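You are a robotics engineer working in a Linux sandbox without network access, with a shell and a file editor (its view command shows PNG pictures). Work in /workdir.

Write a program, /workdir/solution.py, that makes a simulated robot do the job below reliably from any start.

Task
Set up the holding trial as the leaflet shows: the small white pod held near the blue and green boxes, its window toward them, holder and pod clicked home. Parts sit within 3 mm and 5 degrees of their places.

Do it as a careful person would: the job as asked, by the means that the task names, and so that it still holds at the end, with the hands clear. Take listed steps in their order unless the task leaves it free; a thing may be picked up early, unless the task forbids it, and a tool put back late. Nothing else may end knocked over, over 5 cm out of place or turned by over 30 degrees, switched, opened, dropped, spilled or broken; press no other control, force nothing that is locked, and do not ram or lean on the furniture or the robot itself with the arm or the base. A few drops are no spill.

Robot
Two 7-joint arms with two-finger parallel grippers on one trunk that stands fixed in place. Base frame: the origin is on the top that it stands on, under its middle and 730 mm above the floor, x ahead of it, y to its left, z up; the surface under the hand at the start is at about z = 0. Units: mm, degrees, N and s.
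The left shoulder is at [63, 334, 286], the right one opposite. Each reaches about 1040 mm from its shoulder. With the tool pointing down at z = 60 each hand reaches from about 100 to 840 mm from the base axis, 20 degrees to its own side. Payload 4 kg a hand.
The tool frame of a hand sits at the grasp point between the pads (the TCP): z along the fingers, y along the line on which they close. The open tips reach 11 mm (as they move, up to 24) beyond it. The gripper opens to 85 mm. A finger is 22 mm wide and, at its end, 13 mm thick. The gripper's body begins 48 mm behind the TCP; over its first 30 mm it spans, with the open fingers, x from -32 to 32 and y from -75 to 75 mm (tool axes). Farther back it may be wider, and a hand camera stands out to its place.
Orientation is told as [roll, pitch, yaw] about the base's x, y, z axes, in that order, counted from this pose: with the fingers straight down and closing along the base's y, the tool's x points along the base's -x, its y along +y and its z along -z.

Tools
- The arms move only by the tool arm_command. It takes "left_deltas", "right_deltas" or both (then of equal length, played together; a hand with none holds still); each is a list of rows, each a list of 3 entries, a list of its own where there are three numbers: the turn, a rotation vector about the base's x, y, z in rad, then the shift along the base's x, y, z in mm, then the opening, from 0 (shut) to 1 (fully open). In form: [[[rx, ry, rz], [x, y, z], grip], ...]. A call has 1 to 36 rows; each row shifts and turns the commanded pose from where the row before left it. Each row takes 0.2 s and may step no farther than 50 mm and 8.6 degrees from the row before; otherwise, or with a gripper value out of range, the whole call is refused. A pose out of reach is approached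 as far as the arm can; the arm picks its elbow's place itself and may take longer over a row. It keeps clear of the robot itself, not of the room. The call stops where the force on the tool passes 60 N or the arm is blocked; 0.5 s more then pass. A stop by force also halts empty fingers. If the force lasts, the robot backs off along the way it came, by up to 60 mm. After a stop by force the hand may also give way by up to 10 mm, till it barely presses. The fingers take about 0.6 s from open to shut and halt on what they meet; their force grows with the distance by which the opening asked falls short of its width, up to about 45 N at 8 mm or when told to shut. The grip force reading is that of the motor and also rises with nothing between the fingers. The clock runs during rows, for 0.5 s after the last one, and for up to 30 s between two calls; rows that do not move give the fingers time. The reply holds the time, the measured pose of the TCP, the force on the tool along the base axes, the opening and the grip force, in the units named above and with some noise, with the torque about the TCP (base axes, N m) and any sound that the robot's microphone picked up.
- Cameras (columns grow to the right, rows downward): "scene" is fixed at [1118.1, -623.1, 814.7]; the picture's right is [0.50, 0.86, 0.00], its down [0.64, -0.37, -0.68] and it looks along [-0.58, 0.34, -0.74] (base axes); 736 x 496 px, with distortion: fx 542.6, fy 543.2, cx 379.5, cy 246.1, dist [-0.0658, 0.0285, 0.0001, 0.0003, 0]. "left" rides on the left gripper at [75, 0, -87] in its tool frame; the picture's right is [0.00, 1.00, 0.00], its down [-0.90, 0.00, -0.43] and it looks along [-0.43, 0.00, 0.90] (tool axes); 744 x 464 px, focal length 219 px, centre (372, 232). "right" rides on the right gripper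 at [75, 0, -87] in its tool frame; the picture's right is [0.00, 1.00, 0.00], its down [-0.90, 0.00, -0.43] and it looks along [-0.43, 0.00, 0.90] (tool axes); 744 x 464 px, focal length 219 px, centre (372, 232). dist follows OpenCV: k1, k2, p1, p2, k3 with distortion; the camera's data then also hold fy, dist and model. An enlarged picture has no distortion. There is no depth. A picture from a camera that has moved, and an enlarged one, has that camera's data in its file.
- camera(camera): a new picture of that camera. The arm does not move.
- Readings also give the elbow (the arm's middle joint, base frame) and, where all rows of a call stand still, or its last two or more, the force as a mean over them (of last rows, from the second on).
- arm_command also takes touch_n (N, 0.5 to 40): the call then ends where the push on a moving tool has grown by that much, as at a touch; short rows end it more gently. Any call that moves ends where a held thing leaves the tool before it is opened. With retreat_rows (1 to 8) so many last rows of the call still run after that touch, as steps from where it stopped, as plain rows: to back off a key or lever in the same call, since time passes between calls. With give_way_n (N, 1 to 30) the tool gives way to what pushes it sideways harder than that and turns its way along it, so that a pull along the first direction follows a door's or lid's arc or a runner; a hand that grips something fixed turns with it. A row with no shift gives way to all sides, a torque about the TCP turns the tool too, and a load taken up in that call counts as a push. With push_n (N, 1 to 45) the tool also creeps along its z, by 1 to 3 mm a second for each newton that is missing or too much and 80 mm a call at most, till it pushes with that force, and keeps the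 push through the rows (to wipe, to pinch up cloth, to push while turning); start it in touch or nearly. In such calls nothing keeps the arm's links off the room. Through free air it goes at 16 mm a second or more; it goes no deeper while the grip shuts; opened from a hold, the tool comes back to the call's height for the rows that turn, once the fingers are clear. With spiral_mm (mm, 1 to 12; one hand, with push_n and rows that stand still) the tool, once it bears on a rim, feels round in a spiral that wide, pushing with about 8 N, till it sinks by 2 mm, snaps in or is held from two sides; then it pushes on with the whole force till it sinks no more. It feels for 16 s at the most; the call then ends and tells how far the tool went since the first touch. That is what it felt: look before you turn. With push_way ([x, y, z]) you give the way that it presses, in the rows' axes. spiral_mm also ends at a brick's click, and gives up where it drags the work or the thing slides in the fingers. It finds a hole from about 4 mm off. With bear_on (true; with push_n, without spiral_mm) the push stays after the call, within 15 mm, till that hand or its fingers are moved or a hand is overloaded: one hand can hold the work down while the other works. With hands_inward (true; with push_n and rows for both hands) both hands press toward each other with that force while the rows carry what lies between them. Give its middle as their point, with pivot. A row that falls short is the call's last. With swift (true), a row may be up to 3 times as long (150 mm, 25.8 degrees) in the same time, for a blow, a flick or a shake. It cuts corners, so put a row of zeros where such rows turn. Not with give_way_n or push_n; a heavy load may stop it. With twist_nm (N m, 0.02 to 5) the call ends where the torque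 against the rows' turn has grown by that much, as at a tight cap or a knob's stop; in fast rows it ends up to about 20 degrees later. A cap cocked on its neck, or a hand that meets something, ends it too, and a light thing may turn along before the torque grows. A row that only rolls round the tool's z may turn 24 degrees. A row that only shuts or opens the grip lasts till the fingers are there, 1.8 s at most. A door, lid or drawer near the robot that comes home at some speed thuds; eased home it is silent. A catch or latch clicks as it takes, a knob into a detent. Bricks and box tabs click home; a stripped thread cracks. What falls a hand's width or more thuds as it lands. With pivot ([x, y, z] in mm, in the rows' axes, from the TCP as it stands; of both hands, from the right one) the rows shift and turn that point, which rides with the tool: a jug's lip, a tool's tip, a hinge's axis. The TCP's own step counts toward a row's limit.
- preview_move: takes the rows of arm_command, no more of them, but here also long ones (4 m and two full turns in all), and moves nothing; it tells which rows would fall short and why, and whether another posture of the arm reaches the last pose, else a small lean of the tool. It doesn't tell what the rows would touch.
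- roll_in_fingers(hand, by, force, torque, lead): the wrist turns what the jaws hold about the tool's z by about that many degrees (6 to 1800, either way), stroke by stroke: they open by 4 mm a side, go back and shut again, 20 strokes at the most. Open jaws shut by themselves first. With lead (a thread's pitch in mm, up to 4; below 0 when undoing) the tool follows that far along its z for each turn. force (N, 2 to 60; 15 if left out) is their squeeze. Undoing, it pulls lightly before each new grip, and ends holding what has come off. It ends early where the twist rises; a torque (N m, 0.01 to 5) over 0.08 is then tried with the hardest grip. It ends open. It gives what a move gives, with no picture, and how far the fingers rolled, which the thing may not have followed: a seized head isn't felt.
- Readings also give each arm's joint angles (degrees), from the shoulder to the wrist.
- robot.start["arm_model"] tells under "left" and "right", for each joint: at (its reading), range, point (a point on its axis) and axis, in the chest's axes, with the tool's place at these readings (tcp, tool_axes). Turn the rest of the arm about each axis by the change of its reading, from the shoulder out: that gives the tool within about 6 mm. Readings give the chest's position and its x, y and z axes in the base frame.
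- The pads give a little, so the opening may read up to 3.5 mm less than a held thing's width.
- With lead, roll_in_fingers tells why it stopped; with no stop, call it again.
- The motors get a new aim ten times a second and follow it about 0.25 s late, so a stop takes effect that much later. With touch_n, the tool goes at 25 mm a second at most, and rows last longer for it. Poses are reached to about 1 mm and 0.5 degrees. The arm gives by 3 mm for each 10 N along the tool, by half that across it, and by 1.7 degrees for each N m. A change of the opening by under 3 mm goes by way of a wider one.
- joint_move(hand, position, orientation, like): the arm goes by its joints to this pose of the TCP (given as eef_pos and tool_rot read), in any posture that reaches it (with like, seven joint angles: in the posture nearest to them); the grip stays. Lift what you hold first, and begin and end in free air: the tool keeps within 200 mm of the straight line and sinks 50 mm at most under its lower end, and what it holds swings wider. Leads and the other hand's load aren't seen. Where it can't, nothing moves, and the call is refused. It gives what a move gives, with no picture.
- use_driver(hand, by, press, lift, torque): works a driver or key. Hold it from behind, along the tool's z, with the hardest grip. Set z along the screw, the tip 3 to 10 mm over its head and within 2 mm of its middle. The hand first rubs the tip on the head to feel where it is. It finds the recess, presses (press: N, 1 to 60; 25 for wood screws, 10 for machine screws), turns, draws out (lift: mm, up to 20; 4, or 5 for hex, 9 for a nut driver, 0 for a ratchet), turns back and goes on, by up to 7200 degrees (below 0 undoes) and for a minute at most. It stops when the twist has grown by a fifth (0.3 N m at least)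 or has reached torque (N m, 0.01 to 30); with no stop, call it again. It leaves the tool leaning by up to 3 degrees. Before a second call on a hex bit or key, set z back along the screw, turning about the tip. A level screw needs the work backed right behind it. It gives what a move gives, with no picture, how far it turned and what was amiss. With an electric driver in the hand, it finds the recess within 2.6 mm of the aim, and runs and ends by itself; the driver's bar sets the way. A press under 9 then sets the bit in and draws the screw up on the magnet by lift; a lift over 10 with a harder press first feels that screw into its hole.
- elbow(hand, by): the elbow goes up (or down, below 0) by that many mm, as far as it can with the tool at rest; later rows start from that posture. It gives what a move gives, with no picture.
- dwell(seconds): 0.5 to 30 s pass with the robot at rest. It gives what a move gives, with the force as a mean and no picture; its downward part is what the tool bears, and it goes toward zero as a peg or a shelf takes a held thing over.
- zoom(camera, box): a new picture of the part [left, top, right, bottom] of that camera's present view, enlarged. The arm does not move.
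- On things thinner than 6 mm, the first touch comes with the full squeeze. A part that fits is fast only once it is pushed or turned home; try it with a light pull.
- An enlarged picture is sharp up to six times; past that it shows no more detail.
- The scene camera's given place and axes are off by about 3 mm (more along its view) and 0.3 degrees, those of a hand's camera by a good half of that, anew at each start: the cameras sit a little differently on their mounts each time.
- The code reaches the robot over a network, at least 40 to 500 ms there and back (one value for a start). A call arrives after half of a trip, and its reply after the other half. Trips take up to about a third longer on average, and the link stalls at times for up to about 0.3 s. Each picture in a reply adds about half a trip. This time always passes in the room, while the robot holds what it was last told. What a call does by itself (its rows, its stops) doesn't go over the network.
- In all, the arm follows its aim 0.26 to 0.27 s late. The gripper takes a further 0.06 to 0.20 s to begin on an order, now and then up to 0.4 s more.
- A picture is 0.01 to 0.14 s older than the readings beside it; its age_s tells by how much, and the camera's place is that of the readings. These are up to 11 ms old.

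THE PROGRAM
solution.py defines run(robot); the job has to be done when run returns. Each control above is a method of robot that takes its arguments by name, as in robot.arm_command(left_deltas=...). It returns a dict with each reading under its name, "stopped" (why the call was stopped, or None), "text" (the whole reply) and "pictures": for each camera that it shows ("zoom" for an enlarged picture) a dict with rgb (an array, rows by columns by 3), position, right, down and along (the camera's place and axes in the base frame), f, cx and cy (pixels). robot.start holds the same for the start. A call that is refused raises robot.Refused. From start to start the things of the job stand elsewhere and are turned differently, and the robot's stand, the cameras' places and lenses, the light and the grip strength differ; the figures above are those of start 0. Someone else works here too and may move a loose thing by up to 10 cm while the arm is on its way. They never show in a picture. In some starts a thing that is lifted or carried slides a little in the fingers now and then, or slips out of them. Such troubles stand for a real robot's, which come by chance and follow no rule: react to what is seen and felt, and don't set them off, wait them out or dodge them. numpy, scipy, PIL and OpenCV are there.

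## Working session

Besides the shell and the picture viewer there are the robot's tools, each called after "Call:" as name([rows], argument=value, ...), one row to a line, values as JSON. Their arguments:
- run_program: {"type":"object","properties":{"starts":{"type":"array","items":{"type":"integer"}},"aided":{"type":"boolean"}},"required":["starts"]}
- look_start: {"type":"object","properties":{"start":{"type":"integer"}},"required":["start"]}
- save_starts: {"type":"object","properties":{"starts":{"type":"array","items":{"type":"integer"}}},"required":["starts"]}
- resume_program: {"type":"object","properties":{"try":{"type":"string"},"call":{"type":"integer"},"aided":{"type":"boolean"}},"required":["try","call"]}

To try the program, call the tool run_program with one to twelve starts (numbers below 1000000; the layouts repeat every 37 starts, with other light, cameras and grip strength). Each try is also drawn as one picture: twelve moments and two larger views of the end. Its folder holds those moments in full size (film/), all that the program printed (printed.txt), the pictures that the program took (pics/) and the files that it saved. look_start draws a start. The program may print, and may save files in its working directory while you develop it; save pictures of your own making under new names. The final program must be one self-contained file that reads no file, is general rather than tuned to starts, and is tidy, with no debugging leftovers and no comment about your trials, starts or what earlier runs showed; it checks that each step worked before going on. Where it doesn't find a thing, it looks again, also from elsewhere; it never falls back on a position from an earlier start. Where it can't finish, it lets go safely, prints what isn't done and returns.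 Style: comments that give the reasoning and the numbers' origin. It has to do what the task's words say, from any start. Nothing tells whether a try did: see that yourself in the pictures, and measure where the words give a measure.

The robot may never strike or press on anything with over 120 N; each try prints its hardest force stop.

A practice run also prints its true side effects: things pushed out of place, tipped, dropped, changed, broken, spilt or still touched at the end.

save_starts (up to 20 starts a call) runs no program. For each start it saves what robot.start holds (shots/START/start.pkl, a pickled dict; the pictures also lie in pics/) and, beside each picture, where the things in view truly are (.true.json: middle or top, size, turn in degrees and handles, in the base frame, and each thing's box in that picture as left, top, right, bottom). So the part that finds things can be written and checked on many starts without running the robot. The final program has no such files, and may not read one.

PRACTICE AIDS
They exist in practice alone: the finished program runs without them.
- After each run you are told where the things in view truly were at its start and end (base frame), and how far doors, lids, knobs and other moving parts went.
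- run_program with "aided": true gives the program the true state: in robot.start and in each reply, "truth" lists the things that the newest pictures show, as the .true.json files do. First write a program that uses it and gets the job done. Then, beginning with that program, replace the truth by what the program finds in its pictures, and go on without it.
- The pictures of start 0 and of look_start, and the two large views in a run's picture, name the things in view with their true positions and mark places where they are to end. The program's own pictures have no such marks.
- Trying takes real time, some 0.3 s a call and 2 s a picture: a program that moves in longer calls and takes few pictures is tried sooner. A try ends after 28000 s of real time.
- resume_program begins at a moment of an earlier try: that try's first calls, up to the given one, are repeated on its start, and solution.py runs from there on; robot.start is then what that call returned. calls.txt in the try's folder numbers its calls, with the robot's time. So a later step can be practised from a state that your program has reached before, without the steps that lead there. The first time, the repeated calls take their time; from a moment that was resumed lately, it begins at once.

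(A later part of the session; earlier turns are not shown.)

```bash
cd /workdir && for s in 77 104; do grep -E "calibrated" runs/025_start$s/log.txt; awk '/STEP holder/{p=1} p' runs/025_start$s/log.txt | grep -vE "posture|transfer|touch_n" | cut -c8-185 | awk '/press aim/{n++; if(n%1==0 && $0!~/aim \[[^]]*  [0-9]/) print; next} {print}' | tail -42; done
```

```text
 122.0 c35 calibrated [ 72.99  -0.53 -84.44] (590.4,-357.2,17.0) y135.0 t0.0 T(590, -357, 17) y135 t0
c109 STEP holder
c120   search holde v[24, 25] m0.75 e886 iv1.3 (391.7,-352.1,56.7) y127.5 t0.0 T(392, -352, 57) y128 t0 rival m0.30 e396  8s
c128   confirm holde v26 m0.82 iv0.50 moved [0.2 0.7] (391.5,-352.3,56.7) y127.7 t0.7 T(392, -352, 57) y128 t0
c134   hold v27 m0.78 change [ 0.   0.1 -0.1] [-0.3  0.5 -0. ] (391.0,-352.0,87.6) y127.7 t0.1 T(391, -352, 87) y128 t0 3s
c137   hold v28 m0.78 change [0.2 0.1 0.3] [-0.1  0.2 -0. ] (543.6,-309.1,107.5) y135.1 t0.4 T(544, -309, 108) y135 t0 3s
c139   confirm plate v29 m0.67 iv0.27 moved [0.1 0.2] (590.4,-357.2,17.1) y135.1 t0.1 T(590, -357, 17) y135 t0
c143   hold v30 m0.72 change [ 0.1 -0.1 -0.2] [ 0.1  0.  -0.1] (543.3,-310.0,83.6) y135.2 t0.4 T(544, -310, 83) y135 t0 3s
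c151      press aim [ 0.4 -0.4 -0.9] tool [ 0.1 -0.1  4.7] rot [0.2 0.3 0.2] F [-4.7, 0.1, 11.6] snap False
c152      press aim [ 0.3 -0.3 -2.9] tool [0.1 0.2 4. ] rot [0.2 0.1 0.2] F [-3.9, 0.5, 12.5] snap False
c153     arm_command {} heard snap None [543.2, -310.0, 110.8] w 44.9 
c153      press aim [ 0.3 -0.5 -4.9] tool [-0.1 -0.   1.5] rot [0.1 0.1 0.2] F [-3.6, 0.8, 10.8] snap True
c154   push_home True snapped True err place [1.3 0.3] F [0.3, 0.7, -1.1]
c158   confirm holde v31 m0.81 iv0.49 moved [0.7 0.3] (543.5,-310.6,73.1) y135.1 t0.3 T(543, -310, 74) y135 t0
c158 STEP pod
c170   search pod v[32, 33] m0.66 e531 iv1.4 (464.6,-225.8,14.3) y-39.8 t88.8 T(465, -226, 14) y-114 t90 rival m0.45 e327  8s
c177   confirm pod v34 m0.71 iv0.51 moved [0.4 0.5] (464.4,-225.5,14.0) y-36.8 t88.7 T(465, -226, 14) y-114 t90
c183   hold v35 m0.78 change [-0.3 -0.1  0.9] [-0.  -0.9  0. ] (463.7,-225.0,43.1) y-46.9 t87.8 T(464, -225, 44) y32 t90 3s
c186   hold v36 m0.79 change [ 0.  -0.  -0.1] [ 0.   0.2 -0. ] (354.3,14.6,34.7) y106.8 t90.1 T(354, 15, 35) y144 t92 3s
c190 STEP pod
c201   search pod v[37, 38] m0.59 e390 iv1.4 (354.7,15.3,14.0) y-47.9 t89.1 T(355, 15, 14) y150 t90 rival m0.37 e169  4s
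c208   confirm pod v39 m0.31 iv0.64 moved [0.8 0.2] (354.4,15.4,13.3) y-51.5 t89.1 T(355, 15, 14) y150 t90
c214   hold v40 m0.67 change [-1.  -0.1  1. ] [-0.  1.  0.] (354.4,15.7,41.3) y-133.4 t90.0 T(355, 15, 44) y-108 t90 2s
c219   hold v41 m0.72 change [ 0.5 -0.1 -0.3] [-0.   0.2 -0. ] (545.8,-311.1,176.8) y135.0 t0.3 T(547, -313, 177) y135 t0 3s
c221   confirm holde v42 m0.81 iv0.49 moved [0.7 0.1] (543.4,-310.0,73.4) y135.2 t0.3 T(543, -310, 74) y135 t0
c224     arm_command {'push_n': 8, 'spiral_mm': 3} heard snap stopped in row 3 : it sank and bears again, or is held fro [557.2, -323.9, 152.2] w 38.0 [-3.9, 2.3, -14.4]
c226   hold v43 m0.66 change [-0.1 -0.  -0.2] [-0.   0.1  0. ] (542.8,-309.3,122.0) y135.1 t0.3 T(544, -311, 122) y135 t0 3s
c228      press aim [0. 0. 0.] tool [-0.3  0.6 -0.3] rot [ 0.3  0.1 -0. ] F [-1.2, 2.9, 0.2] snap True
c229      press aim [ 0.2 -0.4 -2. ] tool [-0.3  0.5 -0.3] rot [ 0.4  0.2 -0.1] F [0.0, 2.4, 3.6] snap True
c230      press aim [ 0.4 -0.7 -4. ] tool [ 0.1  0.2 -0.4] rot [ 0.5  0.4 -0. ] F [-0.9, 3.1, 6.0] snap True
c231   push_home True snapped True err place [0.8 1. ] F [0.9, -0.5, 0.0]
c235   confirm pod v44 m0.73 iv0.54 moved [1.9 0.9] (545.3,-312.4,122.1) y135.1 t1.1 T(545, -312, 122) y135 t1
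c235 STEP pod
c247 STEP blue box
c257 STEP pod
c270 END {'green': ((616, -383, 30), 135.0, 0), 'blue ': ((608, -374, 74), -45.0, 0), 'holde': ((544, -311, 73), 135.0, 1), 'pod': ((545, -312, 122), 135.0, 1), 'leafl': ((338, -
 116.7 c35 calibrated [ 75.28  -0.46 -86.06] (590.4,-357.2,17.0) y135.1 t0.0 T(590, -357, 17) y135 t0
c115 STEP holder
c128   search holde v[24, 25] m0.77 e918 iv1.3 (461.4,-399.1,56.2) y69.8 t0.2 T(461, -399, 57) y70 t0 rival m0.36 e480  8s
c135   confirm holde v26 m0.81 iv0.51 moved [0.5 0.2] (461.2,-398.8,56.5) y69.7 t0.0 T(461, -399, 57) y70 t0
c141   hold v27 m0.75 change [-0.2 -0.  -0.4] [-0.7 -0.1 -0.1] (460.5,-398.9,86.6) y69.7 t0.6 T(461, -399, 86) y70 t1 2s
c145   hold v28 m0.77 change [ 0.1  0.2 -0.1] [-0.3  0.1 -0. ] (543.1,-310.3,108.3) y134.9 t0.5 T(543, -310, 108) y135 t0 3s
c147   confirm plate v29 m0.63 iv0.25 moved [0.2 0.1] (590.4,-357.0,17.1) y135.1 t0.1 T(590, -357, 17) y135 t0
c150     arm_command {'push_n': 8, 'spiral_mm': 3} heard None stopped in row 3 : it sank and bears again, or is held fro [545.3, -311.9, 114.6] w 45.1 [0.6, -1.1, -10.7]
c152   hold v30 m0.73 change [ 0.3 -0.  -0.3] [-0.   0.1 -0. ] (543.7,-310.7,78.8) y135.2 t1.2 T(544, -311, 78) y135 t1 2s
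c158      press aim [ 0.7 -1.1 -1.6] tool [0.3 0.3 5.3] rot [0.2 0.1 0. ] F [-2.8, 1.0, 9.7] snap False
c159      press aim [ 0.5 -1.3 -3.6] tool [ 0.6 -0.6  4.6] rot [ 0.2 -0.1  0. ] F [-1.8, 2.0, 13.3] snap False
c160      press aim [ 0.1 -0.9 -4.2] tool [ 1.  -0.7  4.1] rot [ 0.2 -0.2  0. ] F [-1.4, 1.4, 15.2] snap False
c161      press aim [-0.6 -0.3 -4.8] tool [ 1.  -0.7  4.3] rot [ 0.1 -0.2  0. ] F [-1.7, 1.9, 14.6] snap False
c163     arm_command {} heard snap None [544.5, -311.0, 108.8] w 44.9 
c164   push_home True snapped True err place [0.6 0.9] F [-0.2, 0.6, 0.4]
c168   confirm holde v31 m0.81 iv0.49 moved [0.4 0.8] (543.4,-310.3,72.8) y134.8 t0.7 T(544, -311, 73) y135 t1
c168 STEP pod
c180   search pod v[32, 33] m0.59 e423 iv1.2 (471.7,-278.2,23.4) y-44.0 t76.7 T(472, -278, 23) y-45 t76 rival m0.65 e367  4s
c186   search pod v[32, 33, 34] m0.64 e675 iv1.9 (471.7,-278.3,23.4) y-44.8 t76.2 T(472, -278, 23) y-45 t76 rival m0.61 e529  13s
c193   confirm pod v35 m0.74 iv0.49 moved [0.9 0.5] (471.8,-278.5,22.5) y-44.3 t76.7 T(472, -278, 23) y-45 t76
c199   hold v36 m0.71 change [-0.1 -0.2 -0.3] [ 0.1  0.8 -0.1] (471.1,-278.6,54.0) y-45.8 t75.8 T(471, -279, 54) y-43 t76 2s
c203   hold v37 m0.72 change [-0.  -0.   0.2] [ 0.1 -0.3 -0.1] (442.4,-71.7,32.3) y138.8 t90.3 T(442, -72, 33) y100 t91 3s
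c207 STEP pod
c220   search pod v[38, 39] m0.62 e466 iv1.5 (442.6,-70.3,13.2) y-56.4 t89.5 T(442, -70, 14) y150 t90 rival m0.41 e269  5s
c227   confirm pod v40 m0.64 iv0.64 moved [0.7 0.7] (442.1,-70.3,12.8) y-152.2 t90.1 T(442, -70, 14) y150 t90
c233   hold v41 m0.68 change [ 0.4 -0.4 -0.2] [ 0.   0.3 -0. ] (442.1,-70.9,44.4) y176.9 t90.4 T(442, -71, 45) y-124 t90 2s
c238   hold v42 m0.71 change [ 0.1  0.1 -0.1] [-0.1 -0.1  0.1] (545.0,-312.6,175.2) y134.8 t0.6 T(545, -313, 175) y135 t1 3s
c240   confirm holde v43 m0.80 iv0.53 moved [0.7 0.6] (543.9,-310.8,72.8) y134.9 t1.0 T(544, -311, 73) y135 t1
c243     arm_command {'push_n': 8, 'spiral_mm': 3} heard snap stopped in row 3 : it sank and bears again, or is held fro [559.6, -328.4, 139.9] w 38.1 [-0.5, -0.3, -12.5]
c245   hold v44 m0.72 change [-0.6 -0.1  0.4] [-0.  -0.3  0. ] (544.0,-311.8,122.6) y134.7 t1.5 T(545, -313, 123) y135 t2 3s
c248      press aim [-0.1 -0.3 -1.4] tool [ 0.3  0.3 -0. ] rot [ 0.2  0.4 -0.2] F [-2.6, 0.2, 4.2] snap True
c249      press aim [-0.3 -0.5 -3.4] tool [ 0.3  0.3 -0. ] rot [ 0.3  0.3 -0.2] F [-0.8, -0.3, 7.7] snap True
c250   push_home True snapped True err place [0.8 1.2] F [-0.7, -0.2, 2.7]
c254   confirm pod v45 m0.67 iv0.55 moved [1.6 0.6] (545.1,-312.2,122.1) y134.8 t1.2 T(545, -312, 122) y135 t1
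c254 STEP blue box
c265 STEP pod
c278 END {'green': ((616, -383, 30), 135.0, 0), 'blue ': ((608, -375, 74), -45.0, 0), 'holde': ((544, -311, 73), 135.0, 1), 'pod': ((545, -312, 122), 135.0, 1), 'leafl': ((363, -
```

```bash
cd /workdir; ls; wc -l src/*.py; cat build.sh
```

```text
__pycache__
build.sh
dev
f_blue.png
f_green.png
f_green18.png
f_green3.png
f_holder.png
f_holder3.png
f_plate.png
f_pod.png
f_pod18.png
m0.png
m1.png
m2.png
mont.py
pics
runs
shots
show2.py
show_true.py
solution.py
src
src_019
src_020
src_023
start0
v.png
v2.png
  166 src/10_geometry.py
  209 src/20_shapes.py
  398 src/30_vision.py
   65 src/40_kinematics.py
  272 src/50_planning.py
  151 src/60_arm.py
  448 src/70_job.py
 1709 total
#!/bin/bash
cd /workdir
python3 - "$@" <<'P'
import glob,sys
parts=[open(f).read().strip('\n') for f in sorted(glob.glob('src/*.py'))+sys.argv[1:]]
open('solution.py','w').write('\n\n\n'.join(parts)+'\n')
P
python3 -m py_compile solution.py && wc -l solution.py
```

```bash
cd /workdir; cat src/70_job.py
```

```text
# --------------------------------------------------------------------------------- job

THERE = 0.25  # The least match at which a thing counts as seen.
DECIDED = 60  # The lead in evidence, as mm of edge, that settles which way round a part is.
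SEATED = (2.4, 3.5)  # mm and degrees: inside the task's 3 and 5 by more than a fit errs.
JUST_SEATED = (3.0, 4.5)
MOST_STEPS, MOST_SETBACKS = 120, 20  # A smooth run takes ten steps.

# Rounds of overview poses: the bearing from the arm's column, the distance from it, and the
# way that the picture's top points (0 is outward). The fingers hide its lower half, and
# turned sideways it spans the whole reach.
OVERVIEWS = [[(-45, 400, 90), (-10, 400, 90), (15, 400, -90), (50, 400, -90)],
             [(65, 330, 75), (30, 300, 0), (-15, 330, 0), (-30, 480, -90), (-70, 330, 90)],
             [(-30, 500, 90), (0, 520, -60), (30, 450, 120), (50, 330, 90)]]


def around(shape, pose, margin):
    """The corners of a thing's box, widened by the margin."""
    return apply(pose, corners(widened(shape.bounds, margin)))


class Job:
    """The steps of the job, each of which checks its result or raises a Setback."""

    def __init__(self, robot):
        self.arm = Arm(robot)
        self.room = Room(self.arm.model)
        self.poses = self.room.poses
        self.leads = {}  # For each thing, other poses at which the overview may have seen it.
        self.doubted = {PLATE, *PARTS}  # Things that need a close look before they are relied on.
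        self.clicked = set()
        self.seatings = dict.fromkeys(PARTS, 0)
        self.inspected = False  # Whether all has been looked over since the last grip.
        # The part in the hand, its pose in the tool frame, and its width between the fingers.
        self.held, self.hold, self.span = None, None, None

    # Getting about

    def travel(self, goal, opening=WIDEST):
        """Takes the empty hand to the goal; the fingers take the opening once they are up."""
        load = [(np.eye(4), gripper_boxes(width)) for width in (self.arm.opening, opening)]
        up, across, down = self.room.route(self.arm.aim, goal, load, HEADROOM)
        self.arm.follow(up)
        self.arm.opening = opening
        self.arm.follow(across)
        self.arm.raise_elbow()
        with contextlib.suppress(Setback):  # It only tidies the posture, with the tool at rest.
            self.arm.take_posture(across[-1])
        if across[-1][2, 3] > goal[2, 3]:
            self.arm.follow(down)

    def carry(self, target):
        """Takes the held part to just over the target, and returns its pose there."""
        heights = np.arange(20, 80, 5)
        poses = moved(target, np.outer(heights, Z))
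        clear = self.room.clearance(poses, [(np.eye(4), self.held.boxes)])
        above = poses[np.argmax(clear >= min(14, clear.max()))]
        load = [(np.eye(4), gripper_boxes(self.span)), (self.hold, self.held.boxes)]
        self.arm.follow(*self.room.route(self.arm.aim, above @ inverse(self.hold), load, 25))
        self.arm.raise_elbow()
        return above

    # Looking

    def close_view(self, shape, pose, views):
        """A view of a thing from close by, from another side than the views so far."""
        used = [view.camera for view in views]
        for tool in self.room.viewpoints(shape, pose, self.arm.mount, self.arm.posture, used)[:5]:
            with contextlib.suppress(Setback):
                self.travel(tool)
                return self.arm.look(around(shape, pose, 14))
        raise Setback(f"the {shape.name} can't be seen from close by")

    def overview(self, stage):
        """Looks over the table from high up, and finds all that is not where it was."""
        views = []
        for bearing, distance, heading in OVERVIEWS[stage]:
            eye = self.arm.model.base + turn(Z, bearing) @ (distance, 0, 465)
            tool = frame(turn(Z, bearing + heading) @ DOWNWARD, eye) @ inverse(self.arm.mount)
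            with contextlib.suppress(Setback):  # The views overlap, so one may be left out.
                (self.travel if self.poses else self.arm.take_posture)(tool)
                views.append(self.arm.look())
        if not views:
            raise Setback("the hand can't get up for an overview")
        places = (350, 50, 0) + flat_grid(640, 8)
        places = self.arm.model.base + places[np.linalg.norm(places, axis=1) < 1000]
        for shape in ({PLATE, LEAFLET} | self.exposed()) & set(self.poses):
            fit = Fit(shape, self.poses[shape], views, self.room.solids(shape))
            if fit.match < THERE and fit.in_view > 0.3:
                del self.poses[shape]
                self.doubted.add(shape)
        # Later rounds also try for a part that has landed on the plate or on the green box.
        floors = [(0,), (0, 15.5), (0, 15.5, 51)][stage]
        for shape in [PLATE, LEAFLET] + PARTS:
            if shape not in self.poses:
                self.spot(shape, views, places, floors if shape in PARTS else (0,))
        if PLATE in self.poses:
            under_plate = around(PLATE, self.poses[PLATE], 0)
            self.room.bare = bare_table(views, self.room.solids(), places[::5], under_plate)

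    def survey(self):
        """Takes overviews till the plate is found, and the leaflet if it is anywhere near."""
        for stage in range(len(OVERVIEWS)):
            self.overview(stage)
            if PLATE in self.poses and LEAFLET in self.poses:
                return
        if PLATE not in self.poses:
            raise Setback("the plate is not to be seen")

    def spot(self, shape, views, places, floors):
        """Searches overviews for a thing. It takes the best fit, and keeps the others as leads."""
        others = self.room.solids()
        keys = sightings(shape, views, others, places, floors, {LEAFLET: 20, POD: 12}.get(shape, 4))
        # A part may also have stayed in its seat, or halfway in.
        seat_known = shape in PARTS and SEATS[shape][0] in self.poses
        guesses = [moved(self.room.seat(shape), 5 * Z)] if seat_known else []
        found = []
        for fit in search(shape, views, others, keys, floors, guesses):
            fresh = all(shape.error(fit.pose, other.pose)[0] > 30 for other in found)
            if fresh and fit.match > THERE / 2 and fit.in_view > 0.4:
                found.append(fit)
        found.sort(key=lambda fit: fit.match < THERE)
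        self.leads[shape] = [fit.pose for fit in found[:3]]
        if found and found[0].match >= THERE:
            self.poses[shape] = self.leads[shape].pop(0)
            self.doubted.add(shape)

    def calibrate(self):
        """Fits the camera's true place on the hand, and the plate's pose, from four sides."""
        views, pose = [], self.poses[PLATE]
        for _ in range(4):
            views.append(self.close_view(PLATE, pose, views))
        others = self.room.solids(PLATE)
        # The plate lies flat on the surface that the base frame starts from.
        heading = np.degrees(np.arctan2(pose[1, 0], pose[0, 0]))
        pose = frame(turn(Z, heading), pose[:3, 3] * (1, 1, 0))
        mount, leeway = self.arm.mount, (0.05, 0.05, 3, 10, 10, 0.1)
        for reaches in (12, 10, 8, 6, 4, 3, 2, 1.2), (3, 2, 1.2, 1.2, 0.8, 0.8):
            pose, correction = refine(PLATE, pose, views, others, reaches, leeway, mount=True)
            mount = mount @ correction
        if min(Fit(PLATE, pose, [view], others).match for view in views) < 2 * THERE:
            del self.poses[PLATE]
            raise Setback("the plate is not where it seemed to be")
        self.poses[PLATE], self.arm.mount = pose, mount
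        self.doubted.discard(PLATE)

    def examine(self, part, pose):
        """The part's exact pose if it is near this one, else None.

        It is looked at from two sides, and from more till it is clear which way round it is.
        """
        others, seated = self.room.solids(part), self.near_seat(part)
        views = [self.close_view(part, pose, [])]
        while len(views) < 4:
            views.append(self.close_view(part, pose, views))
            keys = [apply(pose, part.key_point)]
            floors = {0, max(0, round(lowest(pose, part.boxes)))}
            # A seat hides much of a part but leaves it little play, so that is tried first.
            fits = variants(part, pose, views, others, SNUG) if seated else []
            if not fits or fits[0].match < 1.6 * THERE:
                fits = search(part, views, others, keys, floors, [pose])
            if fits and THERE / 2 < fits[0].match < 1.6 * THERE:
                fits = search(part, views, others, keys, floors, [fits[0].pose], askew=True)
            if not fits or fits[0].match < THERE:
                return None
            best, pose = fits[0], fits[0].pose
            rivals = [fit.evidence for fit in fits if part.error(fit.pose, pose)[1] > 30]
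            if best.in_view > 0.6 and best.evidence > max(rivals, default=0) + DECIDED:
                break
        return pose

    def find(self, part):
        """Makes sure of the part's pose, with new overviews if it is not where it was."""
        for stage in range(len(OVERVIEWS) + 1):
            while part in self.poses or self.leads.get(part):
                guess = self.poses[part] if part in self.poses else self.leads[part].pop(0)
                pose = self.examine(part, guess)
                if pose is not None:
                    self.poses[part], self.leads[part] = pose, []
                    self.doubted.discard(part)
                    return
                self.poses.pop(part, None)
            if stage < len(OVERVIEWS):
                self.overview(stage)
            if PLATE in self.doubted:
                raise Setback("the plate has moved")
        raise Setback(f"the {part.name} is not to be found")

    def confirm(self, shape, pose):
        """The thing's pose by a picture from where the hand is, if that is close to this one."""
        view, others = self.arm.look(around(shape, pose, 10)), self.room.solids(shape)
        if self.held:
            others.append((self.arm.pose @ self.hold, self.held.boxes))
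            if Fit(shape, pose, [view], others).in_view < 0.15:
                return pose  # The held part hides it; then the touch will tell.
        fitted = refine(shape, pose, [view], others, (3, 2, 1.2, 0.8), SNUG)
        if Fit(shape, fitted, [view], others).match < THERE or shape.error(fitted, pose)[0] > 4:
            self.doubted.add(shape)
            raise Setback(f"the {shape.name} is not where it should be")
        return fitted

    def check_grip(self):
        # The pads give, so the opening may read up to 3.5 mm less than the part's width.
        if not -4 < self.arm.width - self.span < 3:
            raise Setback(f"the {self.held.name} is not squarely between the fingers")

    def measure_hold(self):
        """Fits the held part's pose in the hand."""
        self.check_grip()
        part = self.held
        views = [self.arm.look(around(part, self.arm.pose @ self.hold, 12))]
        tool, others = self.arm.pose, self.room.solids()
        before, closing = tool @ self.hold, abs(self.hold[1, :3]) > 0.9
        loose = np.r_[np.where(closing, 10, 0.4), np.where(closing, 0.5, 10)]
        tries = [(before, [0.4] * 6), (before, loose)]
        tries += [(guess, loose) for guess in slides(part, before, tool, views, others)]
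        fits = [Fit(part, refine(part, guess, views, others, (2, 1.2, 0.8, 0.6), leeway),
                    views, others) for guess, leeway in tries]
        fits = [fit for fit in fits if fits_in(part, fit.pose, others, 4)] or fits[:1]
        # Only the edges count here, since the few spots in view say little.
        best = max(fits, key=lambda fit: fit.edge_share / doubt(sum(part.error(fit.pose, before))))
        self.check_grip()
        if best.match < THERE:
            raise Setback(f"the {part.name} can't be made out in the hand")
        self.hold = inverse(tool) @ best.pose

    # Handling

    def pick(self, part, width, grasp):
        self.room.tried[part].append(grasp)
        self.travel(self.poses[part] @ grasp @ BACK, min(width + PLAY, WIDEST))
        # Someone may have moved it while the arm was on its way.
        self.poses[part] = self.confirm(part, self.poses[part])
        tool = self.poses[part] @ grasp
        self.arm.follow([tool @ BACK])
        if self.arm.feel(tool, 6):
            self.arm.follow([tool @ BACK])
            raise Setback(f"the fingers met something on their way round the {part.name}")
        self.held, self.hold, self.span = part, inverse(grasp), width
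        self.inspected = False
        self.arm.open_to(0)
        self.check_grip()
        # The fingers centre the part and square it; the rest is as the hand came to stand.
        off = inverse(tool) @ self.arm.pose
        pivot = turn(Y, np.degrees(turn_between(np.eye(4), off)[1]))
        self.hold = inverse(grasp @ frame(pivot, off[:3, 3] * (1, 0, 1)))
        del self.poses[part]
        self.clicked.discard(part)
        self.arm.snapped = False
        self.arm.follow([moved(self.arm.aim, LIFT * Z)])
        self.measure_hold()

    def can_let_go(self, tool):
        """Whether a planned pose will still do, now that the part has shifted in the fingers."""
        return np.isfinite(self.room.strain(tool[None], self.span, self.held, slack=1)[0])

    def release(self):
        self.poses[self.held] = self.arm.pose @ self.hold
        self.held = None
        self.arm.open_to(self.span + PLAY)
        self.arm.feel(self.arm.aim @ BACK, 10)

    def lower(self):
        """Lowers the held part till it bears on something, and lets go."""
        start, height = self.arm.aim, lowest(self.arm.pose @ self.hold, self.held.boxes)
        if not self.arm.feel(moved(start, -(height + 30) * Z), 3, step=2):
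            self.arm.follow([start])
            raise Setback(f"there is nothing under the {self.held.name}")
        self.doubted.add(self.held)
        self.release()

    def set_down(self, target):
        """Puts the held part on the table."""
        self.carry(target)
        with contextlib.suppress(Setback):  # The touch finds the table even if the look fails.
            self.measure_hold()
        tool = target @ inverse(self.hold)
        if self.can_let_go(tool):
            self.arm.follow([moved(tool, 18 * Z)])
        self.lower()

    def insert(self, target):
        """Seats the held part, lets go and looks whether it sits right."""
        part, parent = self.held, SEATS[self.held][0]
        for _ in range(4):
            above = self.carry(target)
            self.measure_hold()  # It may have slid on the way.
            if parent.error(self.confirm(parent, self.poses[parent]), self.poses[parent])[0] > 2:
                self.doubted.add(parent)
                raise Setback(f"the {parent.name} has moved")
            if not self.can_let_go(target @ inverse(self.hold)):
                raise Setback(f"the {part.name} has slid too far in the fingers")
            self.arm.follow([above @ inverse(self.hold)])
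            if self.push_home(target):
                break
            self.arm.follow([moved(self.arm.aim, LIFT * Z)])
        else:
            raise Setback(f"the {part.name} doesn't go into the {parent.name}")
        self.release()
        self.seatings[part] += 1
        if self.arm.snapped:
            self.clicked.add(part)
        self.poses[part] = self.confirm(part, target)

    def push_home(self, target):
        """Lowers the held part into its seat, and tells whether it has got there."""
        part = self.held

        def height():
            return (self.arm.pose @ self.hold)[2, 3] - target[2, 3]

        self.arm.feel(moved(target, -5 * Z) @ inverse(self.hold), 5, step=1.5)
        # The holes have 0.5 mm of play and no chamfers, less than the arm's own error.
        if height() > DEPTHS[part] - 3:
            self.check_grip()
            self.arm.feel_round()
        self.measure_hold()
        if part not in CLICKING:
            return self.sits(part, self.arm.pose @ self.hold)
        if height() < DEPTHS[part] - 3:
            # A catch holds the part as it leans when it takes, so it is first set straight.
            tool = target @ inverse(self.hold)
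            self.arm.follow([moved(tool, max(height(), 0) * Z)])
            self.arm.press(tool)
        return self.arm.snapped

    def free_hand(self):
        """After a setback: sets down what is still held, and draws the hand back."""
        for last_try in (False, False, False, True):
            part = self.held
            if not part:
                return
            self.arm.open_to(0)
            if part in self.poses or self.arm.width < 10:  # It was never lifted, or it has fallen.
                self.held = None
                self.arm.open_to(max(self.arm.width, self.span) + PLAY)
                self.arm.feel(self.arm.aim @ BACK, 10)
            elif last_try:  # There is no way to the bare table, so it goes on what is below it.
                self.lower()
            else:
                now, self.span = self.arm.pose @ self.hold, self.arm.width
                stops = self.room.stops(part, now)
                plan = self.room.cheapest(part, self.span, inverse(self.hold)[None], [0], stops)
                with contextlib.suppress(Setback):
                    self.set_down(plan[2] if plan else now)

    # The whole

    def sits(self, part, pose):
        """Whether that pose is the part's place, by the plate and by what it sits in."""
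        errors = [part.error(pose, self.room.place(part))]
        if part is HOLDER and POD not in self.clicked:
            # Its lean shifts the pod, which has another 0.6 mm of play in the cup.
            distance, angle = POD.error(pose @ frame(place=SEATS[POD][1]), self.room.place(POD))
            errors.append((distance + 0.6, angle))
        # Seating a part over and over has its own risks, so then less of a margin will do.
        limits = SEATED if self.seatings[part] < 3 else JUST_SEATED
        in_seat = np.less(part.error(pose, self.room.seat(part)), JUST_SEATED).all()
        return in_seat and np.less(errors, limits).all()

    def near_seat(self, part):
        return (part in self.poses and SEATS[part][0] in self.poses
                and np.less(part.error(self.poses[part], self.room.seat(part)), 5).all())

    def exposed(self):
        """The parts with no other in them. One that sits right vouches for the one it hides."""
        return set(PARTS) - {SEATS[part][0] for part in PARTS if self.near_seat(part)}

    def done(self, part):
        parent = SEATS[part][0]
        return (part in self.poses and part not in self.doubted and parent in self.poses
                and (parent is PLATE or self.done(parent))
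                and (part in self.clicked or part not in CLICKING)
                and self.sits(part, self.poses[part]))

    def undone(self):
        return [part for part in PARTS if not self.done(part)]

    def move_aside(self, part):
        plan = self.room.transfer(part, grasps_of(part), self.room.stops(part, self.poses[part]))
        if not plan:
            raise Setback(f"the {part.name} can't be gripped where it is")
        self.pick(part, *plan[:2])
        self.set_down(plan[2])

    def step(self, part):
        """Takes the part to its seat or, if no grasp does for both, to a stop on the way."""
        self.find(part)
        if self.undone()[:1] != [part]:
            return  # The search has shown something else amiss, or this part is home after all.
        for other in PARTS:
            # A part that is in this one, or on its seat, has to go first.
            ways = np.array([moved(self.poses[part], 15 * Z), moved(self.room.seat(part), 15 * Z)])
            if other is not part and other in self.poses and other is not SEATS[part][0]:
                if gap(ways, part.boxes, self.poses[other], other.boxes).min() < 0:
                    self.find(other)
                    self.move_aside(other)
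                    return
        if plan := self.room.transfer(part, self.room.seating_grips(part), self.room.seats(part)):
            self.pick(part, *plan[:2])
            self.insert(plan[2])
        else:
            self.move_aside(part)

    def work(self):
        """Goes on till all four parts have been seen home, or too much has gone wrong."""
        lost, setbacks = True, 0
        for _ in range(MOST_STEPS):
            try:
                self.free_hand()
                if lost or PLATE not in self.poses:
                    self.survey()
                    lost = False
                if PLATE in self.doubted:
                    self.calibrate()
                if self.undone():
                    self.step(self.undone()[0])
                elif self.inspected:
                    return
                else:
                    self.doubted |= self.exposed()
                    self.inspected = True
            except Setback as setback:
                print("Setback:", setback)
                self.doubted |= self.exposed()
                lost, setbacks = True, setbacks + 1
                if setbacks == MOST_SETBACKS:
                    return

    def withdraw(self):
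        """Lets go of what may still be held, and lifts the hand well clear."""
        with contextlib.suppress(Setback):
            self.free_hand()
            load = [(np.eye(4), gripper_boxes(self.arm.opening))]
            top = self.room.raised(self.arm.aim, load, 300)
            if top is not None:
                self.arm.follow([top])


def run(robot):
    job = Job(robot)
    try:
        job.arm.make_room()
        job.work()
    finally:
        job.withdraw()
        for part in job.undone():
            print(f"Not done: the {part.name} is not home in the {SEATS[part][0].name}.")
```

```bash
cd /workdir; cat src/60_arm.py
```

```text
# --------------------------------------------------------------------------------- arm

MOST_ROWS = 36


def row(start, end, opening):
    return [turn_between(start, end).tolist(), (end[:3, 3] - start[:3, 3]).tolist(), opening]


class Arm:
    """Drives the right arm and takes pictures with its camera."""

    def __init__(self, robot):
        self.robot, self.reply, self.model = robot, robot.start, Kinematics(robot.start)
        # Rows add to the commanded pose, about which the tool wanders by up to 1 mm.
        self.aim, self.opening = self.pose, WIDEST
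        self.wide = robot.start["pictures"]["right"]
        self.mount = inverse(self.pose) @ camera_pose(self.wide)
        self.white = None
        self.snapped = False  # Whether a catch was last heard to take rather than to let go.

    @property
    def pose(self):
        return tool_pose(self.reply)

    @property
    def posture(self):
        return np.array(self.reply["right_joint angles"])

    @property
    def width(self):
        return self.reply["right_width"]

    def call(self, control, **arguments):
        """Uses one of the robot's moves. Returns why it was stopped, or None."""
        try:
            self.reply = getattr(self.robot, control)(**arguments)
        except self.robot.Refused as refusal:
            raise Setback(f"{control} was refused: {refusal}") from None
        for sound in re.findall("snap|pop", str(self.reply.get("heard"))):
            self.snapped = sound == "snap"
        if self.reply["stopped"]:
            self.aim = self.pose
        return self.reply["stopped"]

    def run_rows(self, poses, **options):
        """One row to each of the poses. Returns why they were stopped, or None."""
        for first in range(0, len(poses), MOST_ROWS):
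            path = [self.aim, *poses[first:first + MOST_ROWS]]
            rows = [row(a, b, self.opening / WIDEST) for a, b in itertools.pairwise(path)]
            self.aim = path[-1]
            if stopped := self.call("arm_command", right_deltas=rows, **options):
                return stopped

    def follow(self, *runs):
        """Goes through runs of poses in free air, at up to 140 mm a second."""
        poses = [self.aim]
        for run in runs:
            for pose in run:
                poses += list(line(poses[-1], pose, 28))
            poses.append(poses[-1])  # The arm is a row late; without a pause it cuts the corner.
        if stopped := self.run_rows(poses[1:]):
            raise Setback(stopped)
        if np.linalg.norm(self.pose[:3, 3] - self.aim[:3, 3]) > 8:
            self.run_rows(poses[::-1])  # The way back is known to be clear.
            raise Setback("the arm fell short")

    def feel(self, goal, force, step=4):
        """Goes straight to the goal, and tells whether a touch of that force ended it.

        The stop comes a row late, so the push grows by another 2 N for each mm of step.
        """
        way = unit(goal[:3, 3] - self.aim[:3, 3])
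        if not self.run_rows(line(self.aim, goal, step), touch_n=force):
            return False
        # The commanded pose stays on the line, as far along it as the tool has got.
        self.aim = moved(goal, way * (way @ (self.pose[:3, 3] - goal[:3, 3])))
        return True

    def feel_round(self):
        """Slides the held part round on a rim till it sinks into the hole."""
        if not self.run_rows([self.aim] * 3, push_n=8, push_way=[0, 0, -1], spiral_mm=3):
            self.joint_move(self.pose, self.posture)  # The commanded pose has crept on unseen.

    def press(self, home):
        """Pushes down to the pose and past it till a catch takes, then eases off.

        Arm and fingers give 1 mm for 2 N. A catch needs about 14 N, and from about 18 N on the
        part may slide in the fingers, so the push grows only as far as needed. Under it the arm
        also bends aside by up to 3 mm; each step takes that back, and is short while it lasts.
        """
        aside, depth = np.zeros(3), min(home[2, 3] - self.aim[2, 3], 0)
        while depth < 19:
            stopped = self.run_rows([moved(home, aside - depth * Z)] * 2)
            if stopped or self.reply["right_wrist_force"][2] > 26 or (self.snapped and depth > 2):
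                break
            off = (self.pose - home)[:3, 3] * (1, 1, 0)
            aside = np.clip(aside - 0.7 * off, -4, 4)
            depth += 2 if np.linalg.norm(off) < 0.7 else 0.6
        self.run_rows(line(self.aim, self.pose, 5))

    def open_to(self, width):
        self.opening = min(width, WIDEST)
        self.run_rows([self.aim])

    def joint_move(self, tool, posture):
        angles = Rotation.from_matrix(tool[:3, :3] @ DOWN).as_euler("xyz", degrees=True)
        stopped = self.call("joint_move", hand="right", position=tool[:3, 3].tolist(),
                            orientation=angles.tolist(), like=posture.tolist())
        if stopped:
            raise Setback(stopped)
        self.aim = tool

    def take_posture(self, tool):
        """Goes to the pose by the joints, with the elbow straight up as the plans assume."""
        self.joint_move(tool, self.model.solve(tool[None])[0][0])

    def raise_elbow(self):
        """Rows let the elbow drift aside; this brings it back with the tool at rest."""
        if abs(self.posture[2]) > 12:
            self.call("elbow", hand="right", by=200)

    def make_room(self):
        """Lifts both hands above the leaflet, and parks the left one before its own column."""
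        left = tool_pose(self.reply, "left")
        parked = frame(left[:3, :3], self.model.base * (1, -1, 1) + (360, -30, 350))
        raised = moved(self.aim, max(350 - self.aim[2, 3], 0) * Z)
        count = len(line(left, parked, 40)) + 3
        rows = [[[0, 0, 0], ((end - start)[:3, 3] / count).tolist(), 1]
                for start, end in ((left, parked), (self.aim, raised))]
        self.aim = raised
        self.call("arm_command", left_deltas=rows[:1] * count, right_deltas=rows[1:] * count)

    def look(self, points=None):
        """A view from the hand at rest: the whole picture, or enlarged to hold the points."""
        self.call("dwell", seconds=0.5)
        tool = self.pose
        camera = tool @ self.mount
        if points is None:
            picture = self.robot.camera(camera="right")["pictures"]["right"]
            self.white = white_of(picture["rgb"])
        else:
            whole = View(self.wide, camera, None)
            pixels = np.clip(whole.project(points), 0, whole.size)
            share = np.clip((np.ptp(pixels, axis=0) / whole.size).max(), 1 / 6, 1)  # Sharp to 6x.
            half = share * whole.size / 2
            middle = np.clip((pixels.min(0) + pixels.max(0)) / 2, half, whole.size - half)
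            part = np.r_[middle - half, middle + half].round().astype(int).tolist()
            picture = self.robot.zoom(camera="right", box=part)["pictures"]["zoom"]
        # The camera doesn't see itself or its bracket, the gripper's last two boxes.
        return View(picture, camera, self.white, [(tool, gripper_boxes(self.width)[:-2])])
```

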